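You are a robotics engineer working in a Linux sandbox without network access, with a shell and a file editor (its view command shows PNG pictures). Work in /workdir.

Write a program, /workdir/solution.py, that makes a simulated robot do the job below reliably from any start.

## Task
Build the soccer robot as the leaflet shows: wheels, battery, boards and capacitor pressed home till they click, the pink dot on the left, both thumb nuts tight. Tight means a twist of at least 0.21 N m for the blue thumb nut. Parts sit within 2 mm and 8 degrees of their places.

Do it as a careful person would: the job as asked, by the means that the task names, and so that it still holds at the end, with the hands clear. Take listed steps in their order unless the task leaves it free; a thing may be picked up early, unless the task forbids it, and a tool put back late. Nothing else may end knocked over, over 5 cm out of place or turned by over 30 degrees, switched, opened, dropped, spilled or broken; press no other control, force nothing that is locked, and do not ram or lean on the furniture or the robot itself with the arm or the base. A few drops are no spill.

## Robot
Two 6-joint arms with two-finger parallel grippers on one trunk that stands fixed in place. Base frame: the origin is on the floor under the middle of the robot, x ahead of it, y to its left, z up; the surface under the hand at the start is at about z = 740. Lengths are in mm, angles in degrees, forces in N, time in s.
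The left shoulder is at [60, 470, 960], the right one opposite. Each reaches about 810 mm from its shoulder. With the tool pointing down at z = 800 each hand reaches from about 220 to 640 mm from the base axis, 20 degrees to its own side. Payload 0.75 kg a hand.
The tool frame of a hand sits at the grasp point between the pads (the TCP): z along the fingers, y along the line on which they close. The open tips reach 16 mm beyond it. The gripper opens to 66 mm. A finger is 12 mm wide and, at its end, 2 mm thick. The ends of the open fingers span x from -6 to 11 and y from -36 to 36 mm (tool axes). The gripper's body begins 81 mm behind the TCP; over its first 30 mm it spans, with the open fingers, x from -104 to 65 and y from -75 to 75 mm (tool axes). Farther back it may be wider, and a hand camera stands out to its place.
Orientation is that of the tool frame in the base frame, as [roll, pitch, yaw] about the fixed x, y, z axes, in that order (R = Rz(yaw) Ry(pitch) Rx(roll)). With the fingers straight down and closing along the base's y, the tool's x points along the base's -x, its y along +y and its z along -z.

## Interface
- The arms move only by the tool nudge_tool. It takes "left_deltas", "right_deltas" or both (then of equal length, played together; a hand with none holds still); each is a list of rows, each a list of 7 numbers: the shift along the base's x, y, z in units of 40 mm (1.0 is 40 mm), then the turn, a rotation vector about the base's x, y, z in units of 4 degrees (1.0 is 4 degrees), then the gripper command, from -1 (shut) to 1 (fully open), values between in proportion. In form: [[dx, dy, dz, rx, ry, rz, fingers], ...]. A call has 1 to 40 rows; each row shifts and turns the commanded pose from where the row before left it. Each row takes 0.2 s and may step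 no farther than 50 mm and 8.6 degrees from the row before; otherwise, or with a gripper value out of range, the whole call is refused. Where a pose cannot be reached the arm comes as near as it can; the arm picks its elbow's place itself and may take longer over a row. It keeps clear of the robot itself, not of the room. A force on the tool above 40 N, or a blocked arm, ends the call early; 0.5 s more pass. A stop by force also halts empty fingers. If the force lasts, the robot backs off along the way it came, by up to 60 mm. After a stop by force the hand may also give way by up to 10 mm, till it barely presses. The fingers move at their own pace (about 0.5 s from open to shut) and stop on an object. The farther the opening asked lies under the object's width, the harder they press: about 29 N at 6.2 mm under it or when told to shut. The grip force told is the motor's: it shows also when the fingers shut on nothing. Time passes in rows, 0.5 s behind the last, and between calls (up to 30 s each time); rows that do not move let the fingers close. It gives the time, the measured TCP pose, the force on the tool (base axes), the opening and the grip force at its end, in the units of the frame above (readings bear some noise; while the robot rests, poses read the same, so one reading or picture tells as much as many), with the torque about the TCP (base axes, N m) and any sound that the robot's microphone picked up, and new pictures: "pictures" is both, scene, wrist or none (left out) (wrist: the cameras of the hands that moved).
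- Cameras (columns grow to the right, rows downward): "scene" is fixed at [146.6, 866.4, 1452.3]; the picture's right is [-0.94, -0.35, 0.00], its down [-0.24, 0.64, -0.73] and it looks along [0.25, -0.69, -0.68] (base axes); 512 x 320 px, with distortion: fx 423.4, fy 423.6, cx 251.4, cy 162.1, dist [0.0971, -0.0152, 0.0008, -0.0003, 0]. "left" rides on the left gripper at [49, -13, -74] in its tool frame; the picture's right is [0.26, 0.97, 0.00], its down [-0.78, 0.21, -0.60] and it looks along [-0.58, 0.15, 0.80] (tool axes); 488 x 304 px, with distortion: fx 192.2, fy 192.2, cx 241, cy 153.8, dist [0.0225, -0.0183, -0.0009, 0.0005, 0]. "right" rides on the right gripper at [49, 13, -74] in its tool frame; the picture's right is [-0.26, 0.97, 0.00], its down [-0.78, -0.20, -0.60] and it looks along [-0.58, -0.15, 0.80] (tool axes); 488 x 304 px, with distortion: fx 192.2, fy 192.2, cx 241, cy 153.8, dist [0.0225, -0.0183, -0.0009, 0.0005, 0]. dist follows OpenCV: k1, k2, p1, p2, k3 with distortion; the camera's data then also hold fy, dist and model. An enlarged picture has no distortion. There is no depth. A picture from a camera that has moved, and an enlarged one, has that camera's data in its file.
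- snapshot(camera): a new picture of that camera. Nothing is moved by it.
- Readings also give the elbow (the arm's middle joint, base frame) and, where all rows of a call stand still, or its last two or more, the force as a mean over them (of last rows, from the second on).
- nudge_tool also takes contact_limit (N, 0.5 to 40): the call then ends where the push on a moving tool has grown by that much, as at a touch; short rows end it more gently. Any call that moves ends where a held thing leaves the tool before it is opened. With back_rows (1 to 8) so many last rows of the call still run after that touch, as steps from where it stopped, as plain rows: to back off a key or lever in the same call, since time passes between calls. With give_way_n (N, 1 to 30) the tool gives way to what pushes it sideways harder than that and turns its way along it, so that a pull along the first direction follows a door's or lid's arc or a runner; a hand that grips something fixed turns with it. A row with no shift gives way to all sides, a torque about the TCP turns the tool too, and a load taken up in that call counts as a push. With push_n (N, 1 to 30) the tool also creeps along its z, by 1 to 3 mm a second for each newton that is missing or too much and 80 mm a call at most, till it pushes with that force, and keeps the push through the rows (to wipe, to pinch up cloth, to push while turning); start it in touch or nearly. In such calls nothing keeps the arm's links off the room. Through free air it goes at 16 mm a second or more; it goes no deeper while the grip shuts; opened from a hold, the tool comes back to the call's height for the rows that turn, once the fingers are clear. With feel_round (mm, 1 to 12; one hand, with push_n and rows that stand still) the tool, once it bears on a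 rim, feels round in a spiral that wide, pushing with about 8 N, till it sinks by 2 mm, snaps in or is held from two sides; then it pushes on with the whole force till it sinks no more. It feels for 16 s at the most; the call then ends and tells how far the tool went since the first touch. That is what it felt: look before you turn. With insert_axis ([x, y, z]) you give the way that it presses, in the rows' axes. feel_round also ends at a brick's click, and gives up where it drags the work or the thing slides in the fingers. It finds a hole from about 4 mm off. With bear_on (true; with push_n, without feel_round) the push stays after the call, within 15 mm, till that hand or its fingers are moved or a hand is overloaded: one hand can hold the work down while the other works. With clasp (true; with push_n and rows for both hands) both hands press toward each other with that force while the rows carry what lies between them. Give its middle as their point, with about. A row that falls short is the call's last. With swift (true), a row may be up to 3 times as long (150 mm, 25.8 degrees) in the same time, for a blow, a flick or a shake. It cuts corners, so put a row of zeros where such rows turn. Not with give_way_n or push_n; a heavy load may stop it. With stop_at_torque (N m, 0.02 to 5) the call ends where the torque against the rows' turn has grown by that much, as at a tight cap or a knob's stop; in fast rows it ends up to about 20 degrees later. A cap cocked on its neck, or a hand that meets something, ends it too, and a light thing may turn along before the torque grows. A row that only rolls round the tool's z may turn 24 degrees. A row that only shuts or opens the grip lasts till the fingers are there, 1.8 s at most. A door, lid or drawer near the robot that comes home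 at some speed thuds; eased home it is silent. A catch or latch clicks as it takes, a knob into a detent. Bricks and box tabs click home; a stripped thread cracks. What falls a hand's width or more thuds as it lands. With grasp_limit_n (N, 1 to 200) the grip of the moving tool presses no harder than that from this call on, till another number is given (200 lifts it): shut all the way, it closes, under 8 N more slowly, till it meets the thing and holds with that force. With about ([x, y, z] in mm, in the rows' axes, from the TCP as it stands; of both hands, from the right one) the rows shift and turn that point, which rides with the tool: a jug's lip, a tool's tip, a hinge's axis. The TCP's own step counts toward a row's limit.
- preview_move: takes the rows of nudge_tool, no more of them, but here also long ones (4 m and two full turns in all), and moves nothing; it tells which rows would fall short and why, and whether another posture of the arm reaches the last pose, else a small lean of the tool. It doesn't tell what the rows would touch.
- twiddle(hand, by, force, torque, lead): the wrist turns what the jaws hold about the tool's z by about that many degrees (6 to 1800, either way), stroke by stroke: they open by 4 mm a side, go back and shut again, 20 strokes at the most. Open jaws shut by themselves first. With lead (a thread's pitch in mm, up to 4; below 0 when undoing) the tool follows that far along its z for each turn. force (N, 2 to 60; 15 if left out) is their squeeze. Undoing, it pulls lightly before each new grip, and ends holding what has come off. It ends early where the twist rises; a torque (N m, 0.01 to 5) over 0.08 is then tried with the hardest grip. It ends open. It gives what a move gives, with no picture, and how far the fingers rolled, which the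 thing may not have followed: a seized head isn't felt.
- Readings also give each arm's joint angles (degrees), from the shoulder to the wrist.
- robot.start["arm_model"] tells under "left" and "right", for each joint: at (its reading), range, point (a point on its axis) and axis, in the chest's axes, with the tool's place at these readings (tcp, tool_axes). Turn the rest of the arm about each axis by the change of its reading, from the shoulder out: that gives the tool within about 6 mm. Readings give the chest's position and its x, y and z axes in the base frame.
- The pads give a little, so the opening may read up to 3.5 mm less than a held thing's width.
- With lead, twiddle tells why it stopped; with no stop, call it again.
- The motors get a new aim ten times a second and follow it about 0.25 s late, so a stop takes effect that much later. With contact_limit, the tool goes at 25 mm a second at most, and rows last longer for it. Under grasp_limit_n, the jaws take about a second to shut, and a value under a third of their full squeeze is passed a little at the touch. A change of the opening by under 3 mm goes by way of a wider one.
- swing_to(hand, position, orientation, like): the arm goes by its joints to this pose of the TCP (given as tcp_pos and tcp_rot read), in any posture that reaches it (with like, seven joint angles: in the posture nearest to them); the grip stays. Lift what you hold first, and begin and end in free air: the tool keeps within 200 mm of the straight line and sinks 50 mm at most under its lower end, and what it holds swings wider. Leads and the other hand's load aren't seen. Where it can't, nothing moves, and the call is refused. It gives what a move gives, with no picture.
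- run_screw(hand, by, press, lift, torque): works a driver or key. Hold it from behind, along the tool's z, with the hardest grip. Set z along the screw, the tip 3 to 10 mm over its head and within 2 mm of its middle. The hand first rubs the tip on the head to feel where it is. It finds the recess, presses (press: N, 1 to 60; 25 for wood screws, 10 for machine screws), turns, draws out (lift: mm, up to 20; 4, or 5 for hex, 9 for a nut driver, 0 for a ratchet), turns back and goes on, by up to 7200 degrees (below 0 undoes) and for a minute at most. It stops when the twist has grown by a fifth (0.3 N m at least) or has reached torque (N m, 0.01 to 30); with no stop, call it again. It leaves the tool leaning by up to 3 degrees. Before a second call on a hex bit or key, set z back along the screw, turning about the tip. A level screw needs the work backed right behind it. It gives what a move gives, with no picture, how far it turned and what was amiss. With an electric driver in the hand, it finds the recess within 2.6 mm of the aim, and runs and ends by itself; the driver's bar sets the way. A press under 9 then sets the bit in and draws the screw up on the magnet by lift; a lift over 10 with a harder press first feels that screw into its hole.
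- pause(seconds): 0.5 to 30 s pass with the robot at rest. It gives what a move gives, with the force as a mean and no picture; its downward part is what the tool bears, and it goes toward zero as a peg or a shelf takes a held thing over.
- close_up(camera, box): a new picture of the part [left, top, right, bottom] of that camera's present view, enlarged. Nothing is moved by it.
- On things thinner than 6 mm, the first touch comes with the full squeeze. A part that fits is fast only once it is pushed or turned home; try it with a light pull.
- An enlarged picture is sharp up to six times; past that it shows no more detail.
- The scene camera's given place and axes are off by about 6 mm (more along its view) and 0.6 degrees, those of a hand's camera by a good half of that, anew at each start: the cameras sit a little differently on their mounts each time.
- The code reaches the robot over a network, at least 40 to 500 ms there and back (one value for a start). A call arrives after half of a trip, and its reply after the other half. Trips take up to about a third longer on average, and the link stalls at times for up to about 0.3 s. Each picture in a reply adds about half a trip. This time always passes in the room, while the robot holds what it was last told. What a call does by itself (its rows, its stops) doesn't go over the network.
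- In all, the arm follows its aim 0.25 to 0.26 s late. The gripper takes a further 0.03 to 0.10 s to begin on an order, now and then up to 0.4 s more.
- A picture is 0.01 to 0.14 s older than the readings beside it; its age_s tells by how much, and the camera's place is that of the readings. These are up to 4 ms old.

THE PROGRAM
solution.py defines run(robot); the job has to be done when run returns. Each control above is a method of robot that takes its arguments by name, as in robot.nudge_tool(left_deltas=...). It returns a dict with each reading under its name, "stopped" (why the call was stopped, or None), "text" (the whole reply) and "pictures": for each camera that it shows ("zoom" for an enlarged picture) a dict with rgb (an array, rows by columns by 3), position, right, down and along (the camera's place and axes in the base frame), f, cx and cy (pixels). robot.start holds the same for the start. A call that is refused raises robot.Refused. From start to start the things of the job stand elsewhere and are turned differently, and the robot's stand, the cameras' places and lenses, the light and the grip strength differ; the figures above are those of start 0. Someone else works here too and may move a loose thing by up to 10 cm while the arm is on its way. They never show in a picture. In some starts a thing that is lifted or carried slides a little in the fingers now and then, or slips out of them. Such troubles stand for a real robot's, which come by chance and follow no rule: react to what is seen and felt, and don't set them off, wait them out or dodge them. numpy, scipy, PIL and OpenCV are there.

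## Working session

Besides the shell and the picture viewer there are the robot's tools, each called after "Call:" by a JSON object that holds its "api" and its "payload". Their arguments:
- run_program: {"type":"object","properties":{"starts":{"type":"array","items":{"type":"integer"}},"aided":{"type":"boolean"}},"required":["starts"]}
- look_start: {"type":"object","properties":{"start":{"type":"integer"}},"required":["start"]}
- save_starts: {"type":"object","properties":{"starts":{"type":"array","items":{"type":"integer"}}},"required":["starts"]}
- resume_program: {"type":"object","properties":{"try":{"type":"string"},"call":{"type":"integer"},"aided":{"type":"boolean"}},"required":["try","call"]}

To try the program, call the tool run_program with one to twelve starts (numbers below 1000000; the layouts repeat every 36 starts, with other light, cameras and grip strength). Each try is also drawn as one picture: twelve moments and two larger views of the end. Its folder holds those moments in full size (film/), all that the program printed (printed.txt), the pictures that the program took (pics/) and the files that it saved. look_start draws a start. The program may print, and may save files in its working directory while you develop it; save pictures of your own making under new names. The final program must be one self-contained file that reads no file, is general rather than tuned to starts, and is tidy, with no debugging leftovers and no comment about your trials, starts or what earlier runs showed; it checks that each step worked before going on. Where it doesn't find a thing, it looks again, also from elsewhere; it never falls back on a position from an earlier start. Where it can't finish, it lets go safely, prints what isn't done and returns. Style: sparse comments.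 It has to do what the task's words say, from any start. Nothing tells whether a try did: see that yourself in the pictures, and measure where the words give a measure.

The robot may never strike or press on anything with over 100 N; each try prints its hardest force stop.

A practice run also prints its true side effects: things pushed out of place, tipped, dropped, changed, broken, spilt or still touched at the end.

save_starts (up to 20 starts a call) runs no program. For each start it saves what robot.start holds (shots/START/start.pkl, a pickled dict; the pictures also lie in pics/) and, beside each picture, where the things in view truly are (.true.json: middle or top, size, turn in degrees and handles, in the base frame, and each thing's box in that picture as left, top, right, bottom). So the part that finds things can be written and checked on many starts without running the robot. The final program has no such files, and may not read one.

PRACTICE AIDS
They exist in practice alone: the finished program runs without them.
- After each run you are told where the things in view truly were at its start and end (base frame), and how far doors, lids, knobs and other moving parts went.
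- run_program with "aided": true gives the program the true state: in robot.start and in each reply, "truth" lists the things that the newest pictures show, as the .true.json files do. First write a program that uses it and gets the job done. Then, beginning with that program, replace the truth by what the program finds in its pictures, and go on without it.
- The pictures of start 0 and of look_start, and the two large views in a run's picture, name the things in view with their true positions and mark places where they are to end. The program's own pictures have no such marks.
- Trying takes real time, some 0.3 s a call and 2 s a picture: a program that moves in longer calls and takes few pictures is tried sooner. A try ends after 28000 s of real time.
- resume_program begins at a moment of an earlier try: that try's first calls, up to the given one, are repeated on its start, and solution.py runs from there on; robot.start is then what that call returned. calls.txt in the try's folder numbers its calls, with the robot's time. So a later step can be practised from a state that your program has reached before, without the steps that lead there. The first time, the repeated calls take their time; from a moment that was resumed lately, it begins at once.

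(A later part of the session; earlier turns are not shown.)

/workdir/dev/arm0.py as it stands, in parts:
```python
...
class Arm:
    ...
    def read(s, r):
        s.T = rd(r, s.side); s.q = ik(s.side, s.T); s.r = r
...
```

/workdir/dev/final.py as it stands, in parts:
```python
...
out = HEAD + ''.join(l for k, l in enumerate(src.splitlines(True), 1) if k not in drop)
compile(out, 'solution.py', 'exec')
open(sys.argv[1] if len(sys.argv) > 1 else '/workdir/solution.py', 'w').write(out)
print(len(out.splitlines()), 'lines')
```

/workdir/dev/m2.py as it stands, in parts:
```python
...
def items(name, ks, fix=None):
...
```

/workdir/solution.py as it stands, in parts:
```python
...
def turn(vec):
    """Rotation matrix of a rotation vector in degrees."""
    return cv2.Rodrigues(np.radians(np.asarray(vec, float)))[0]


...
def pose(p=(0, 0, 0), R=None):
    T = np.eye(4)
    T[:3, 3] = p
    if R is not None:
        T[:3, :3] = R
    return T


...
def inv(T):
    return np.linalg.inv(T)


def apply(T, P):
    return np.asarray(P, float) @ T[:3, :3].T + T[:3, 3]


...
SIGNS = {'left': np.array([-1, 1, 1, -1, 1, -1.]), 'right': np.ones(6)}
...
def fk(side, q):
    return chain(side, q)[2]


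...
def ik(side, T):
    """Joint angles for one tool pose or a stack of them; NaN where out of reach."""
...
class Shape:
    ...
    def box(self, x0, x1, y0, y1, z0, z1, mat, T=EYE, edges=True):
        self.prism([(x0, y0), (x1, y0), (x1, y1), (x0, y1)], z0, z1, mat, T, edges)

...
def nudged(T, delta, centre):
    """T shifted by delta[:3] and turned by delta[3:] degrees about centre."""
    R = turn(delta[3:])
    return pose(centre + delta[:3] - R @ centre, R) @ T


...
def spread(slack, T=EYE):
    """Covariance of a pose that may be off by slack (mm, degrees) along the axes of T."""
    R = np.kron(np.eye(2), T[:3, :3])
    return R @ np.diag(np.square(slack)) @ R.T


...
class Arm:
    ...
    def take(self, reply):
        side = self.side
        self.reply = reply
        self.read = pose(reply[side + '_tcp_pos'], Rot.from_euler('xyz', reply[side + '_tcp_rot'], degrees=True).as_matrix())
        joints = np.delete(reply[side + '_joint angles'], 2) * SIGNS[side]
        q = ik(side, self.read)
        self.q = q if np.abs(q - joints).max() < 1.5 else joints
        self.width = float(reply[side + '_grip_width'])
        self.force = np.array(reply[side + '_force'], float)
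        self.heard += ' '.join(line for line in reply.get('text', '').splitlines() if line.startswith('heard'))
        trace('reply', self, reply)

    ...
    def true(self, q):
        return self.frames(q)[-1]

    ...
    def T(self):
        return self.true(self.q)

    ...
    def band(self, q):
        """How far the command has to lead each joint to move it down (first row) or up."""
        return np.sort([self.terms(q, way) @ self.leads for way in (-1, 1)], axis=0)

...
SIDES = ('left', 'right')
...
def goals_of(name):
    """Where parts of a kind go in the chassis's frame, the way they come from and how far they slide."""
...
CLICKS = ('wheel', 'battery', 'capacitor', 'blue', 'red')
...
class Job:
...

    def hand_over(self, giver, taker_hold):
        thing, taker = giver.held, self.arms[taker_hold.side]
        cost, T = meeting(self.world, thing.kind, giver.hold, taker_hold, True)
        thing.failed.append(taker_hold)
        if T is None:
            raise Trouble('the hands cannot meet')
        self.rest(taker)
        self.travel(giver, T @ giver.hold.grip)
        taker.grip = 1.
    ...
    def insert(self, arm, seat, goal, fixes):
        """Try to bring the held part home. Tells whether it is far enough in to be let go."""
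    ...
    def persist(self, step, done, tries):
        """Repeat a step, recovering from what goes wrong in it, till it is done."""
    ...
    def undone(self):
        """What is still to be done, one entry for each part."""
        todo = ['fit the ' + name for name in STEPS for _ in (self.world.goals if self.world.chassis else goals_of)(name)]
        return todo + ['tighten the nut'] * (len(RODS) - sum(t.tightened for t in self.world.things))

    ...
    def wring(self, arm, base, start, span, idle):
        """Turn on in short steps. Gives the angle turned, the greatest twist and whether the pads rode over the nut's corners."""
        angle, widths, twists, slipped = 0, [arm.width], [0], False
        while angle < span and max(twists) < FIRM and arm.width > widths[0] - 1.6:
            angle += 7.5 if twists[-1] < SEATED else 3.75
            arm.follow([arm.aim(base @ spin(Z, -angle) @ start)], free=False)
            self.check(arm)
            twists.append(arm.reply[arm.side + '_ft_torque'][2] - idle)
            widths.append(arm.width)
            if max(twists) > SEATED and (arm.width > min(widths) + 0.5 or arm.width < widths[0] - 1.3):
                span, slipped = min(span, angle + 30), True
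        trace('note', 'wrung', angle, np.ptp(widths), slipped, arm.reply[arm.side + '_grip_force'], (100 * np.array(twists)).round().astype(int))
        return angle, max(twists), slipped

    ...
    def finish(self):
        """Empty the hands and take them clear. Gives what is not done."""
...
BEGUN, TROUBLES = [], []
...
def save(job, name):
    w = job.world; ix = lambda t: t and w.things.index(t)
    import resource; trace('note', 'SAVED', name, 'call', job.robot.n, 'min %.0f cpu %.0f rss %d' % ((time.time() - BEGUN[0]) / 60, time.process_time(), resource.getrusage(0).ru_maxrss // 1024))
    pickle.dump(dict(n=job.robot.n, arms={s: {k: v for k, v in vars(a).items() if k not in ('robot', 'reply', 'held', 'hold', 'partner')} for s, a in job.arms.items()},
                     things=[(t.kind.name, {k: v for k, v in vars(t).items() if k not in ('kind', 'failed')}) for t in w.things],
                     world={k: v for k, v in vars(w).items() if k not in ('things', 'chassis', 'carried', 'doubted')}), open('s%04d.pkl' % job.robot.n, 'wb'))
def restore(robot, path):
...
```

```bash
cd /workdir; cat dev/vis.py
```

```text
# ---------------------------------------------------------------- shapes and pictures

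# Colour of each material, and how far that colour can be trusted (metal mirrors its surroundings).
MATERIALS = {
    'table': (105, 125, 155, 1), 'black': (32, 30, 33, 1), 'mat': (58, 55, 60, 1), 'plate': (150, 143, 153, 1),
    'brass': (120, 98, 50, 1), 'steel': (115, 115, 125, 0), 'green': (42, 92, 66, 1), 'yellow': (190, 150, 35, 1),
    'red': (140, 42, 48, 1), 'blue': (35, 75, 160, 1), 'orange': (195, 85, 35, 1), 'white': (185, 178, 180, 1),
    'pink': (215, 90, 165, 1), 'lime': (55, 165, 75, 1), 'beige': (145, 135, 132, 1), 'hole': (28, 28, 32, 1),
    'nylon': (140, 140, 150, 0), 'sheen': (80, 130, 200, 0), 'any': (105, 115, 130, 0), 'finger': (25, 25, 27, 1)}
NAMES = list(MATERIALS)
COLOURS = np.array([MATERIALS[n] for n in NAMES], float)
EYE = np.eye(4)


def thin(P, gap):
    return P[np.unique(np.round(P / gap).astype(np.int64) @ (1, 10 ** 4, 10 ** 8), return_index=True)[1]]


class Shape:
    """A rigid body made of convex hulls and cylinders."""

    def __init__(self):
        self.hulls, self.segs, self.cyls, self.corners = [], [], [], []

    def hull(self, points, mat, T=EYE, edges=True):
        points = apply(T, points)
        h = ConvexHull(points)
        eq = h.equations
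        planes = eq[np.unique(np.round(eq, 4) + 0., axis=0, return_index=True)[1]]
        self.hulls.append((np.resize(planes, (max(8, len(planes)), 4)), NAMES.index(mat)))
        self.corners.append(points)
        found = {tuple(sorted(np.delete(h.simplices[i], k))) for i in range(len(eq)) for k in range(3)
                 if eq[i, :3] @ eq[h.neighbors[i, k], :3] < 0.93}
        if edges:
            self.segs += [points[list(e)] for e in sorted(found)]

    def prism(self, outline, z0, z1, mat, T=EYE, edges=True):
        self.hull([(x, y, z) for z in (z0, z1) for x, y in outline], mat, T, edges)

    def box(self, x0, x1, y0, y1, z0, z1, mat, T=EYE, edges=True):
        self.prism([(x0, y0), (x1, y0), (x1, y1), (x0, y1)], z0, z1, mat, T, edges)

    def cyl(self, r, z0, z1, mat, T=EYE, edges='bts'):
        """A cylinder along z; edges names which of bottom rim, top rim and sides may be looked for."""
        self.cyls.append((T @ pose((0, 0, z0)), r, z1 - z0, NAMES.index(mat), edges))
        ring = np.radians(np.arange(0, 360, 30))
        self.corners.append(apply(T, [(r * np.cos(a), r * np.sin(a), z) for z in (z0, z1) for a in ring]))

    def dot(self, r, x, y, z, mat, T=EYE):
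        self.cyl(r, z - 0.05, z + 0.05, mat, T @ pose((x, y, 0)), 't')

    def done(self):
        self.groups = [(np.array([p for p, _ in self.hulls if len(p) == n], np.float32), np.array([m for p, m in self.hulls if len(p) == n]))
                       for n in {len(p) for p, _ in self.hulls}]
        if self.cyls:
            T, r, h, materials = (np.array([c[k] for c in self.cyls]) for k in range(4))
            self.drums = T, r[:, None].astype(np.float32), h[:, None].astype(np.float32), materials
        self.segs = np.array(self.segs).reshape(-1, 2, 3)
        self.tips = points = np.vstack(self.corners)
        self.lo, self.hi = points.min(0), points.max(0)
        self.mid = (self.lo + self.hi) / 2
        self.radius = np.linalg.norm(points - self.mid, axis=1).max()
        return self

    def cast(self, eye, rays):
        """Distance, material and normal of the first surface along each unit ray."""
        n = len(rays)
        depth, mat, normal = np.full(n, np.inf), np.zeros(n, int), np.zeros((n, 3))
        to = self.mid - eye
        near = np.flatnonzero(to @ to - np.maximum(rays @ to, 0) ** 2 <= self.radius ** 2)
        if not len(near):
            return depth, mat, normal
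        D = rays[near]
        best, m, nor = depth[near], mat[near], normal[near]
        for planes, materials in self.groups:
            den = (planes.reshape(-1, 4)[:, :3] @ D.T.astype(np.float32)).reshape(*planes.shape[:2], -1)
            den[np.abs(den) < 1e-7] = 1e-7
            t = -(planes[..., :3] @ eye + planes[..., 3]).astype(np.float32)[..., None] / den
            entry = np.where(den < 0, t, -np.inf)
            t_in = entry.max(1)
            t_in[(t_in > np.where(den > 0, t, np.inf).min(1)) | (t_in < 0)] = np.inf
            hit = np.flatnonzero(t_in.min(0) < best)
            k = t_in[:, hit].argmin(0)
            best[hit], m[hit], nor[hit] = t_in[k, hit], materials[k], planes[k, entry[k, :, hit].argmax(1), :3]
        if self.cyls:
            T, r, h, materials = self.drums
            o = np.einsum('nij,ni->jn', T[:, :3, :3], eye - T[:, :3, 3]).astype(np.float32)[..., None]
            d = (T[:, :3, :3].transpose(2, 0, 1) @ D.T).astype(np.float32)
            a, b = d[0] ** 2 + d[1] ** 2 + 1e-12, d[0] * o[0] + d[1] * o[1]
            disc = a * r * r - (d[0] * o[1] - d[1] * o[0]) ** 2
            root = np.sqrt(np.maximum(disc, 0))
            dz = np.where(np.abs(d[2]) < 1e-9, 1e-9, d[2])
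            za, zb = -o[2] / dz, (h - o[2]) / dz
            side, cap = (-b - root) / a, np.minimum(za, zb)
            t = np.maximum(side, cap)
            t[(disc <= 0) | (t <= 0) | (t >= np.minimum((root - b) / a, np.maximum(za, zb)))] = np.inf
            hit = np.flatnonzero(t.min(0) < best)
            k = t[:, hit].argmin(0)
            best[hit], m[hit] = t[k, hit], materials[k]
            radial = (o[:, k, 0] + d[:, k, hit] * t[k, hit]).T * (1, 1, 0) / r[k]
            local = np.where((side > cap)[k, hit, None], radial, -np.sign(dz[k, hit, None]) * Z)
            nor[hit] = np.einsum('nij,nj->ni', T[k, :3, :3], local)
        depth[near], mat[near], normal[near] = best, m, nor
        return depth, mat * np.isfinite(depth), normal

    def surface(self, gap):
        """Points all over the outside, about gap apart."""
        grid = np.mgrid[-self.radius:self.radius:gap * 0.7, -self.radius:self.radius:gap * 0.7].reshape(2, -1).T
        points = [self.outline(self.mid + 500, gap)[0]]
        for R in (turn(v) for v in (0 * X, 180 * X, 80 * X, -80 * X, 80 * Y, -80 * Y)):
            eye = self.mid + 2000 * R[:, 2]
            rays = unit(self.mid + grid @ R[:, :2].T - eye)
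            depth = self.cast(eye, rays)[0]
            points.append(eye + (rays * np.minimum(depth, 1e4)[:, None])[np.isfinite(depth)])
        return thin(np.vstack(points), gap)

    def gaps(self, P):
        """Roughly the distance of each point from the hulls; below zero inside."""
        P = np.vstack([P.T, np.ones(len(P))]).astype(np.float32)
        return np.min([(planes.reshape(-1, 4) @ P).reshape(*planes.shape[:2], -1).max(1).min(0) for planes, _ in self.groups], 0)

    def outline(self, eye, gap, counts=None):
        """Points and tangents on all edges and cylinder flanks, about gap apart."""
        segs, rims = [self.segs], []
        for T, r, h, _, edges in self.cyls:
            rims += [(T, r, z) for z, e in ((0, 'b'), (h, 't')) if e in edges]
            if 's' in edges:
                o = (eye - T[:3, 3]) @ T[:3, :3]
                half = np.arccos(min(1, r / max(np.hypot(o[0], o[1]), 1e-6)))
                for a in np.arctan2(o[1], o[0]) + np.array([half, -half]):
                    segs.append(apply(T, [(r * np.cos(a), r * np.sin(a), z) for z in (0, h)])[None])
        segs = np.concatenate(segs)
        span = segs[:, 1] - segs[:, 0]
        if counts is None:
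            counts = (np.round(np.linalg.norm(span, axis=1) / gap).astype(int),
                      [max(8, int(2 * np.pi * r / gap)) for _, r, _ in rims])
        k = np.repeat(np.arange(len(segs)), counts[0])
        along = (np.arange(len(k)) - (np.cumsum(counts[0]) - counts[0])[k] + .5) / counts[0][k]
        points, tangents = [segs[k, 0] + span[k] * along[:, None]], [unit(span[k])]
        for (T, r, z), n in zip(rims, counts[1]):
            a = np.arange(n) * 2 * np.pi / n
            points.append(apply(T, np.c_[r * np.cos(a), r * np.sin(a), z + 0 * a]))
            tangents.append(np.c_[-np.sin(a), np.cos(a), 0 * a] @ T[:3, :3].T)
        return np.vstack(points), np.vstack(tangents), counts


class View:
    """An undistorted picture and the pose of its camera."""

    def __init__(self, pic, T=None):
        self.f, self.c = float(pic['f']), np.array([pic['cx'], pic['cy']], float)
        rgb = np.ascontiguousarray(pic['rgb'])
        if pic.get('dist') is not None:
            K = np.array([[self.f, 0, self.c[0]], [0, self.f, self.c[1]], [0, 0, 1]])
            maps = cv2.initUndistortRectifyMap(K, np.asarray(pic['dist'], float), None, K, rgb.shape[1::-1], cv2.CV_32FC1)
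            rgb = cv2.remap(rgb, *maps, cv2.INTER_CUBIC, borderMode=cv2.BORDER_REPLICATE)
        self.rgb = rgb
        self.size = np.array(rgb.shape[1::-1])
        u, _, v = np.linalg.svd(np.array([pic['right'], pic['down'], pic['along']], float).T)
        self.read = pose(pic['position'], u @ v)
        self.T = self.read if T is None else T
        self.on_table = True

    @lru_cache(16)
    def smooth(self, sigma):
        return cv2.GaussianBlur(self.rgb.astype(np.float32), (0, 0), sigma)

    def at(self, uv, sigma):
        flat = np.asarray(uv, np.float32).reshape(len(uv), -1, 2)
        got = cv2.remap(self.smooth(sigma), flat[..., 0], flat[..., 1], cv2.INTER_LINEAR, borderMode=cv2.BORDER_REPLICATE)
        return got.reshape(*np.shape(uv)[:-1], 3)

    def project(self, P):
        p = (np.asarray(P, float) - self.T[:3, 3]) @ self.T[:3, :3]
        return p[..., :2] / np.maximum(p[..., 2:], 1) * self.f + self.c

    def rays(self, uv):
        xy = (np.asarray(uv, float) - self.c) / self.f
        return unit(np.concatenate([xy, np.ones_like(xy[..., :1])], -1)) @ self.T[:3, :3].T

    def inside(self, uv, margin=3):
        return ((uv >= margin) & (uv <= self.size - 1 - margin)).all(-1)


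def joined(a, b, axis):
    """Two neighbouring pictures as one, with their exposures evened out along the seam."""
    last, first = a.take((-2, -1), axis).sum((axis, 2)) + 9., b.take((0, 1), axis).sum((axis, 2)) + 9.
    gain = np.sqrt(np.median((last / first)[last >= np.median(last)]))
    return np.concatenate([a / gain, b * gain], axis)


def render(view, things, uv):
    """Depth, material, normal and index of the thing seen at each pixel."""
    rays, eye = view.rays(uv), view.T[:3, 3]
    depth, mat, who = np.full(len(uv), np.inf), np.zeros(len(uv), int), np.full(len(uv), -1)
    normal = np.tile(Z, (len(uv), 1))
    for i, (shape, T) in enumerate(things):
        d, m, n = shape.cast((eye - T[:3, 3]) @ T[:3, :3], rays @ T[:3, :3])
        k = d < depth
        depth[k], mat[k], normal[k], who[k] = d[k], m[k], n[k] @ T[:3, :3].T, i
    mat[(who < 0) & ((rays[:, 2] > -0.25) | (not view.on_table))] = NAMES.index('any')
    return depth, mat, normal, who


def shade(mat, normal):
    return COLOURS[mat, :3] * (0.72 + 0.28 * normal[:, 2:])


class Edges:
    """The edge points of a shape that a view should show, with the colour step expected across each."""

    def __init__(self, view, shape, T, others=(), gap=4., most=900):
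        self.view = view
        eye = apply(inv(T), view.T[:3, 3])
        pixel = max(np.linalg.norm(eye - shape.mid) - shape.radius / 3, 40) / view.f
        P, tangent, self.counts = shape.outline(eye, gap * pixel)
        W = apply(T, P)
        uv = view.project(W)
        run = view.project(W + 0.2 * tangent @ T[:3, :3].T) - uv
        keep = np.flatnonzero(view.inside(uv) & (np.linalg.norm(run, axis=1) > 0.05 / pixel))
        if len(keep) > 3 * most:
            keep = keep[np.linspace(0, len(keep) - 1, 3 * most).astype(int)]
        across = unit(run[keep]) @ np.array([[0, 1], [-1, 0]])
        depth, mat, normal, who = (a.reshape(2, len(keep), *a.shape[1:]) for a in render(
            view, [(shape, T), *others], np.vstack([uv[keep] - 1.2 * across, uv[keep] + 1.2 * across])))
        far = np.linalg.norm(W[keep] - view.T[:3, 3], axis=1)
        facing = np.abs((normal * unit(W[keep] - view.T[:3, 3])).sum(-1))
        hidden = ((far - depth) * np.maximum(facing, 0.15) > 0.5 + 3.5 * pixel).any(0)
        step = shade(mat[1], normal[1]) - shade(mat[0], normal[0])
        sure = ((COLOURS[mat, 3] > 0) & ((facing > 0.25) | (who != 0) | (COLOURS[mat, :3].max(-1) < 60))).all(0)
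        same = mat[0] == mat[1]
        crease = same & ((normal[0] * normal[1]).sum(1) < 0.8)
        size = np.linalg.norm(step, axis=1)
        seen = ~hidden & (who == 0).any(0) & (~same | crease) & (~sure | (size > 13))
        seen &= ~(same & ~sure)
        pick = np.flatnonzero(seen)
        self.index, self.P, self.tangent = keep[pick], P[keep[pick]], tangent[keep[pick]]
        self.step = unit(step[pick]) * (sure & ~same)[pick, None]
        self.weight = np.where(same[pick], 0.4, np.where(sure[pick], 1., 0.6))

    def within(self, T):
        self.P, self.tangent = apply(T, self.P), self.tangent @ T[:3, :3].T
        return self

    def place(self, T):
        W = apply(T, self.P)
        uv = self.view.project(W)
        return W, uv, unit(self.view.project(W + 0.2 * self.tangent @ T[:3, :3].T) - uv) @ np.array([[0, 1], [-1, 0]])

    def strength(self, before, after):
        """How much a colour step looks like the expected one, from 0 to 1."""
        g = (after - before) / np.sqrt((after + before).mean(-1, keepdims=True) / 200 + 0.1)
        step = self.step.reshape(len(g), *[1] * (g.ndim - 2), 3)
        size = np.linalg.norm(g, axis=-1)
        s = np.where(step.any(-1), np.maximum(1.4 * (g * step).sum(-1) - 0.4 * size, 0), 0.8 * size)
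        return s / (s + 14), s

    def search(self, T, reach, sigma):
        """Offset (pixels) and quality of the best matching step across each edge point."""
        W, uv, across = self.place(T)
        stride = max(0.5, sigma / 2)
        n = int(np.ceil(reach / stride)) + 1
        lag = max(1, round(sigma / stride))
        s = np.arange(-n - lag, n + lag + 1) * stride
        line = self.view.at(uv[:, None] + s[:, None] * across[:, None], sigma)
        quality, raw = self.strength(line[:, :-2 * lag], line[:, 2 * lag:])
        s = s[lag + 1:-lag - 1]
        a, b, c = raw[:, :-2], raw[:, 1:-1], raw[:, 2:]
        score = quality[:, 1:-1] * ((b >= a) & (b > c)) * np.exp(-0.7 * (s / reach) ** 2)
        i, k = np.arange(len(uv)), score.argmax(1)
        a, b, c = a[i, k], b[i, k], c[i, k]
        offset = s[k] + stride * np.clip(0.5 * (a - c) / np.minimum(a - 2 * b + c, -1e-6), -.5, .5)
        quality = np.where((score[i, k] > 0) & (b > 4), quality[i, k + 1], 0)
        return W, uv, across, offset, quality * self.view.inside(uv + offset[:, None] * across, 2)

    def shift(self, T, reach):
        """The picture shift within reach that lays the edges best, and its score."""
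        if len(self.P) < 8:
            return np.zeros(2), 0.
        _, uv, across = self.place(T)
        stride = max(1, round(reach / 9))
        sigma = max(1., 0.8 * stride)
        grid = np.mgrid[-reach:reach + .1:stride, -reach:reach + .1:stride].reshape(2, -1).T
        spots = uv[:, None] + grid
        quality, _ = self.strength(*(self.view.at(spots + k * sigma * across[:, None], sigma) for k in (-1, 1)))
        score = self.weight @ (quality * self.view.inside(spots, 0)) / self.weight.sum()
        best = np.argmax(score * (1 - 0.1 * (grid ** 2).sum(1) / reach ** 2))
        return grid[best], score[best]


def nudged(T, delta, centre):
    """T shifted by delta[:3] and turned by delta[3:] degrees about centre."""
    R = turn(delta[3:])
    return pose(centre + delta[:3] - R @ centre, R) @ T


def edge_rows(view, W, across, centre):
    """Pixels that each edge point moves across its edge per mm and per degree of the shape."""
    p = (W - view.T[:3, 3]) @ view.T[:3, :3]
    g = np.c_[across, -(across * p[:, :2]).sum(1) / p[:, 2]] * (view.f / p[:, 2:]) @ view.T[:3, :3].T
    return np.c_[g, np.radians(np.cross(W - centre, g))]


def spread(slack, T=EYE):
    """Covariance of a pose that may be off by slack (mm, degrees) along the axes of T."""
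    R = np.kron(np.eye(2), T[:3, :3])
    return R @ np.diag(np.square(slack)) @ R.T


def fit(views, shape, T, others=(), slack=(10, 10, 10, 5, 5, 5), reach=6., hunt=0., riders=()):
    """Lay the edges of a shape and of its riders on the pictures. slack is the spread of the guess T, reach how far
    edges are looked for and hunt how far the whole is first slid (mm). Gives pose, share of edges found, covariance."""
    prior = np.linalg.inv(slack if np.ndim(slack) == 2 else spread(slack))
    guess = T
    scale = [v.f / np.linalg.norm(apply(T, shape.mid) - v.T[:3, 3]) for v in views]
    if hunt:
        view, centre = views[0], apply(T, shape.mid)
        e = Edges(view, shape, T, others, gap=max(4., shape.radius * scale[0] / 14), most=150)
        uv = view.project(centre)
        a, b = view.rays(np.array([uv, uv + e.shift(T, hunt * scale[0])[0]]))
        T = pose((b - a) * np.linalg.norm(centre - view.T[:3, 3])) @ T
    px = [max(2., reach * k) for k in scale]
    stages = int(np.ceil(np.log(max(px) / 2) / np.log(1.7))) + 2
    share, H = 0., prior
    for stage in range(stages):
        if stage in (0, 2, stages - 1):
            bodies = [(shape, T), *((s, T @ offset) for s, offset in riders)]
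            edges = [Edges(v, *body, [*bodies[:k], *bodies[k + 1:], *others]).within(inv(T) @ body[1])
                     for v in views for k, body in enumerate(bodies)]
        found = []
        for e in edges:
            r = max(2., px[views.index(e.view)] / 1.7 ** stage)
            if len(e.P):
                _, uv, across, offset, quality = e.search(T, r, 1. if r < 7 else 2.)
                found.append((e, uv + offset[:, None] * across, across, quality, r))
        if sum(len(f[1]) for f in found) < 12:
            return T, 0., np.linalg.inv(prior)
        for inner in range(4):
            centre = apply(T, shape.mid)
            off = np.r_[centre - apply(guess, shape.mid), rotvec(T[:3, :3] @ guess[:3, :3].T)]
            H, g, hits, total = prior.copy(), -prior @ off, 0, 0
            for e, goal, across, quality, r in found:
                W = apply(T, e.P)
                miss = ((goal - e.view.project(W)) * across).sum(1)
                width = max(0.6, r * 0.5 / 1.4 ** inner)
                w = e.weight * quality / (1 + (miss / width) ** 2) ** 2 / (3 * width ** 2)
                J = edge_rows(e.view, W, across, centre)
                H, g = H + J.T @ (J * w[:, None]), g + J.T @ (w * miss)
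                hits += (e.weight * (quality > 0.25) * (np.abs(miss) < 1.3)).sum()
                total += e.weight.sum()
            T = nudged(T, np.linalg.solve(H, g), centre)
        share = hits / total
    return T, share, np.linalg.inv(H)


def locate(view, shape, T, others, slack, hunt, riders=(), spins=(0,), good=0.72):
    """Like fit, but where the edges do not lie well it looks farther round, and at other turns about the shape's z."""
    cov = slack if np.ndim(slack) == 2 else spread(slack)
    reach = float(np.clip(1.3 * np.sqrt(np.diag(cov)[:3].max()), 2, 6))
    best = T, 0., cov
    for far, a in [(0, 0), *((hunt, a) for a in spins)]:
        found = fit([view], shape, T @ spin(Z, a), others, cov * (1 + 3 * (far > 0)), reach, far, riders)
        if found[1] > best[1] + 0.03:
            best = found
        if best[1] > good:
            break
    return best
```

```bash
cd /workdir; cat > dev/mock.py <<'E'
import os, sys, random
os.makedirs('/tmp/mock', exist_ok=True); os.chdir('/tmp/mock')
exec(compile(open('/workdir/solution.py').read(), 'solution.py', 'exec'))
MOST = 999
run_, call, steps, seed = sys.argv[1], int(sys.argv[2]), int(sys.argv[3]), int(sys.argv[4])
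random.seed(seed)
class Mock:
    class Refused(Exception): pass
    def __init__(s):
        s.t = 0; s.start = dict(clock=0, stopped=None, text='')
    def bind(s, job):
        s.job = job; s.T = {k: fk(k, a.cmd) for k, a in job.arms.items()}; s.w = {k: 66. for k in SIDES}; s.q = {k: a.q.copy() for k, a in job.arms.items()}; s.block = 0
    def reply(s, text='', stopped=None):
        s.t += 1; r = dict(clock=s.t, text=text, stopped=stopped)
        for k in SIDES:
            a = s.job.arms[k]; T = fk(k, s.q[k])
            r.update({k + '_tcp_pos': T[:3, 3], k + '_tcp_rot': Rot.from_matrix(T[:3, :3]).as_euler('xyz', degrees=True), k + '_joint angles': np.insert(s.q[k] * SIGNS[k], 2, 0),
                      k + '_grip_width': s.w[k], k + '_force': np.random.randn(3) * 3, k + '_grip_force': 20,
                      k + '_ft_torque': np.array([0, 0, 0.06 + 0.4 * any(t.turned > 2300 and not t.tightened for t in s.job.world.things)])})
        return r
    def nudge_tool(s, left_deltas=None, right_deltas=None, **o):
        k, rows = ('left', left_deltas) if left_deltas else ('right', right_deltas); a = s.job.arms[k]
        for r in rows: s.T[k] = pose(s.T[k][:3, 3] + 40 * np.array(r[:3]), turn(4 * np.array(r[3:6])) @ s.T[k][:3, :3])
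        c = ik(k, s.T[k]); lo, hi = a.band(c); old = s.q[k]
        s.q[k] = np.clip(old, c - hi, c - lo)
        g = rows[-1][6]; text = ''; stopped = None
        s.w[k] = 33 * g + 33 if g > -1 else s.grab - 1.5 if s.grab > 3 else 1.5
        if a.way_out and a.held:
            left = 21 - (a.way_out[1] - apply(a.true(s.q[k]) @ inv(a.hold.grip), a.held.kind.shape.mid)) @ a.way_out[0] + goals_of(a.held.kind.name)[0].stroke
            if left < 8 and random.random() < 0.04: s.block = 14
            if s.block > 0:
                s.block -= 1
                if left < 8: s.q[k] = old
            elif left < 0.5 and a.held.kind.name in CLICKS: text = 'heard: snap'
            if random.random() < 0.015: stopped = 'force'; s.T = {j: fk(j, s.q[j]) for j in SIDES}
        return s.reply(text, stopped)
    def swing_to(s, hand, position, orientation, like):
        s.T[hand] = pose(position, Rot.from_euler('xyz', orientation, degrees=True).as_matrix()); return s.reply()
    def close_up(s, camera, box):
        a = s.job.arms[camera]; T = inv(pose(a.shift)) @ fk(camera, s.q[camera]) @ a.nominal; k = 488 / (box[2] - box[0])
        return dict(pictures=dict(zoom=dict(rgb=np.full((304, 488, 3), 120, np.uint8), f=a.lens[0] * k, cx=(a.lens[1] - box[0]) * k, cy=(a.lens[2] - box[1]) * k, position=T[:3, 3], right=T[:3, 0], down=T[:3, 1], along=T[:3, 2])))
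def locate(view, shape, T, others, slack, hunt, riders=(), spins=(0,), good=0.72):
    return nudged(T, np.random.randn(6) * 0.1, apply(T, shape.mid)), random.choice([.85] * 9 + [.55]), spread([.3] * 6)
m = Mock(); job = restore(m, f'/workdir/runs/{run_}/s{call:04d}.pkl'); m.bind(job); m.grab = 28
for t in job.world.things: t.studied = True
for name in ('take', 'hand_over', 'tighten'):
    def wrap(f, name=name):
        def g(a, b=None):
            m.grab = b.width if b else 28
            return f(a, b) if b else f(a)
        return g
    setattr(job, name, wrap(getattr(job, name)))
for _ in range(steps):
    left = len(job.undone())
    if left: job.persist(job.advance, lambda: len(job.undone()) < left, 20)
print(job.finish()[:3], len(TROUBLES), 'cpu %.0f' % time.process_time())
E
(timeout 400 ./py dev/mock.py 044_start78 404 8 1 2>&1 | tail -12) & (mkdir -p /tmp/m2; sed 's#/tmp/mock#/tmp/m2#g' dev/mock.py > /tmp/mock2.py; timeout 400 ./py /tmp/mock2.py 044_start80 1028 4 2 2>&1 | tail -12); wait; grep -h "TROUBLE\|Error\|Trace" /tmp/mock/log.txt /tmp/m2/log.txt | cut -c1-150 | head -30
```

```text
[] 2 cpu 19
['fit the spacer', 'fit the spacer', 'fit the bar'] 6 cpu 55
41 TROUBLE the right arm was stopped: force
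127 TROUBLE the left arm was stopped: force
245 TROUBLE a short step leaves the reach of the arm
288 TROUBLE the left arm was stopped: force
316 TROUBLE a short step leaves the reach of the arm
435 TROUBLE the left arm was stopped: force
38 TROUBLE the nut does not run down its thread
201 TROUBLE the nut does not run down its thread
```

```bash
cd /workdir; grep -n "WAY\|TROUBLE\|SAVED" /tmp/mock/log.txt | cut -c1-150; grep -B14 -m1 "short step" /tmp/mock/log.txt | cut -c1-170
```

```text
1:0 WAY wheel left 10.6 False None [ 0.   0.  -1.  -3.   0.  18.1]
13:18 WAY wheel right 5.9 True None [-0.6  0.  -0.8  9.8  0.  16. ]
18:24 WAY wheel right 3.9 True None [-0.6  0.2 -0.8  9.2 -3.8 15.9]
43:41 TROUBLE the right arm was stopped: force
44:41 WAY wheel right 9.2 True None [-0.6  0.2 -0.8  9.2 -3.9 15.4]
73:59 WAY wheel left 12.8 None right [ 0.   0.  -1.   3.   0.  18.1]
78:65 WAY wheel left 12.4 None right [ 0.   0.  -1.   3.2 -0.8 18.3]
86:73 WAY wheel right 4.4 True None [  0.3   0.9  -0.2  -3.4 -11.4   8.2]
115:90 WAY wheel left 16.8 None right [ 0.   0.  -1.  -3.   0.  18.1]
120:96 WAY wheel left 16.4 None right [-0.   0.  -1.   1.8  3.  18.4]
126:104 WAY wheel right 8.4 None left [ 0.6 -0.2  0.8 -4.9  1.6 -1.8]
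132:112 WAY wheel left 3.1 True None [ 0.6  0.8 -0.3 -6.1 -8.4  8.7]
157:127 TROUBLE the left arm was stopped: force
158:131 WAY wheel left 11.0 True None [ 0.5  0.7 -0.5 -5.8 -8.4 10.3]
187:149 WAY deck right 9.0 None left [  0.    0.3  -0.9 -42.  -24.5  20. ]
193:157 WAY deck right 6.1 None left [  0.    0.3  -0.9 -42.  -24.4  19.9]
199:166 WAY deck left 1.1 True None [-0.  -0.6 -0.8  4.9 34.7 13.3]
243:192 WAY battery right 14.9 False None [ 0.   0.  -1.   0.   3.  23.6]
256:212 WAY battery left 1.3 True None [ 0.  -0.5 -0.9  0.   6.4 21.1]
261:218 WAY battery left 1.2 True None [-0.  -0.5 -0.9 -0.1  6.4 21. ]
316:245 TROUBLE a short step leaves the reach of the arm
317:245 WAY battery left 14.0 False None [-0.  -0.4 -0.9  0.2  5.7 22. ]
325:259 WAY battery left 4.7 True None [ 0.  -0.5 -0.9  0.   9.5 24.6]
330:264 WAY battery left 2.8 True None [-0.  -0.5 -0.9 -0.   9.5 24.6]
373:288 TROUBLE the left arm was stopped: force
374:288 WAY battery left 10.7 False None [ 0.  -0.4 -0.9  0.1  8.  24.7]
384:306 WAY battery left 1.3 True None [ 0.  -0.5 -0.9  0.   6.4 21.1]
389:311 WAY battery left 0.9 True None [-0.  -0.5 -0.9 -0.   6.2 21.1]
402:316 TROUBLE a short step leaves the reach of the arm
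403:316 WAY battery left 13.9 False None [-0.  -0.3 -1.  -0.2  4.3 22.9]
412:332 WAY battery left 4.7 True None [ 0.  -0.5 -0.9  0.   9.5 24.6]
417:337 WAY battery left 2.8 True None [-0.  -0.5 -0.9  0.2  9.6 24.7]
449:356 WAY capacitor right 1.5 True None [ 0.2  0.7 -0.7 -2.1 -7.9 40. ]
454:362 WAY capacitor right 1.0 True None [ 0.2  0.7 -0.7 -2.1 -7.8 39.9]
484:380 WAY blue right 18.8 None left [  0.    0.3  -0.9   0.  -11.8  53. ]
489:386 WAY blue right 16.6 None left [  0.    0.3  -0.9   0.1 -11.7  53.1]
496:394 WAY blue left 9.8 True None [ 0.  -0.8 -0.6  0.1 21.4 45.7]
525:410 WAY red right 11.2 None left [ 0.   0.5 -0.9  0.  -6.4 43.1]
530:416 WAY red right 10.8 None left [-0.   0.5 -0.9  0.1 -6.3 43.1]
536:425 WAY red left 1.1 True None [ 0.  -0.7 -0.7  0.  26.6 47.3]
548:435 TROUBLE the left arm was stopped: force
549:439 WAY red left 13.2 True None [ 0.  -0.6 -0.8 -0.4 25.3 48.9]
242 #130 sight 0.85 moved [0.  0.1 0.2] [-0.1  0.5  0.2] sd 0.3 
242 #131 find 0.85 moved [ 0.  -0.  -0.1] [0.1 0.1 0. ] sd 0.3 
242 #132 sight 0.85 moved [0.1 0.1 0.1] [-0.1  0.1 -0.2] sd 0.3 
242 #133 find 0.85 moved [-0.1  0.1  0. ] [-0.   0.2  0. ] sd 0.3 
242 news [-0.1  0.1  0.  -0.   0.2  0. ] 0.1 [-0.  0. -0. -0.  0.  0.]
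242 aim [  0.9  -0.1 -16.9  -1.6  -0.1  -0.1] [0.5 0.5 0.7 0.5 0.5 0.5]
243 near 12.1 [-0.  0. -0.] [0. 0. 0.] [ 3.4 -3.2 -4.8]
243 #134 sight 0.55 moved [0.  0.1 0.1] [0.  0.6 0.2] sd 0.3 
243 #135 find 0.85 moved [0.1 0.  0.1] [0.  0.  0.2] sd 0.3 
243 #136 sight 0.85 moved [ 0.1 -0.   0.2] [-0.2  0.1 -0.3] sd 0.3 
243 #137 find 0.55 moved [-0.  -0.1  0. ] [-0.  -0.  -0.1] sd 0.3 
243 #138 find 0.85 moved [0.  0.1 0. ] [-0.   0.1  0. ] sd 0.3 
243 news [  0.    0.1   0.1 -10.    0.1   0. ] 110.4 [ 0.  -0.2 -0.  -2.   0.  -0. ]
243 aim [ -0.4  -0.2 -11.9   5.4  -0.1  -0.2] [0.7 0.7 0.8 0.5 0.5 0.5]
245 TROUBLE a short step leaves the reach of the arm
```

```bash
cd /workdir; rm -f /tmp/crash_*; CAP=118 MOST=14 ./go all; python3 dev/lint.py solution.py; tail -22 solution.py | head -5; pgrep -fa python | head; free -m
```

```text
unused: ['overlay', 'nut_truth']
unknown attrs: set()
twice: ['run']
    pickle.dump(dict(views=[dict(rgb=cv2.imencode('.jpg', v.rgb, [1, 97])[1], f=v.f, c=v.c, q=v.q, side=v.arm.side, width=v.width) for v in views], n=job.robot.n), open(name, 'wb'))
def listing(job):
    trace('note', 'THINGS', *['%s %d@%d,%d,%d' % (t.kind.name, 100 * t.surety, *t.centre) for t in job.world.things], 'clutter', len(job.world.clutter))
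RESUME, LAST, MOST, T_CAP = None, 'all', 14, 118
def nut_truth(job):
               total        used        free      shared  buff/cache   available
Mem:            3984         380        3482          13         369        3603
Swap:              0           0           0
```

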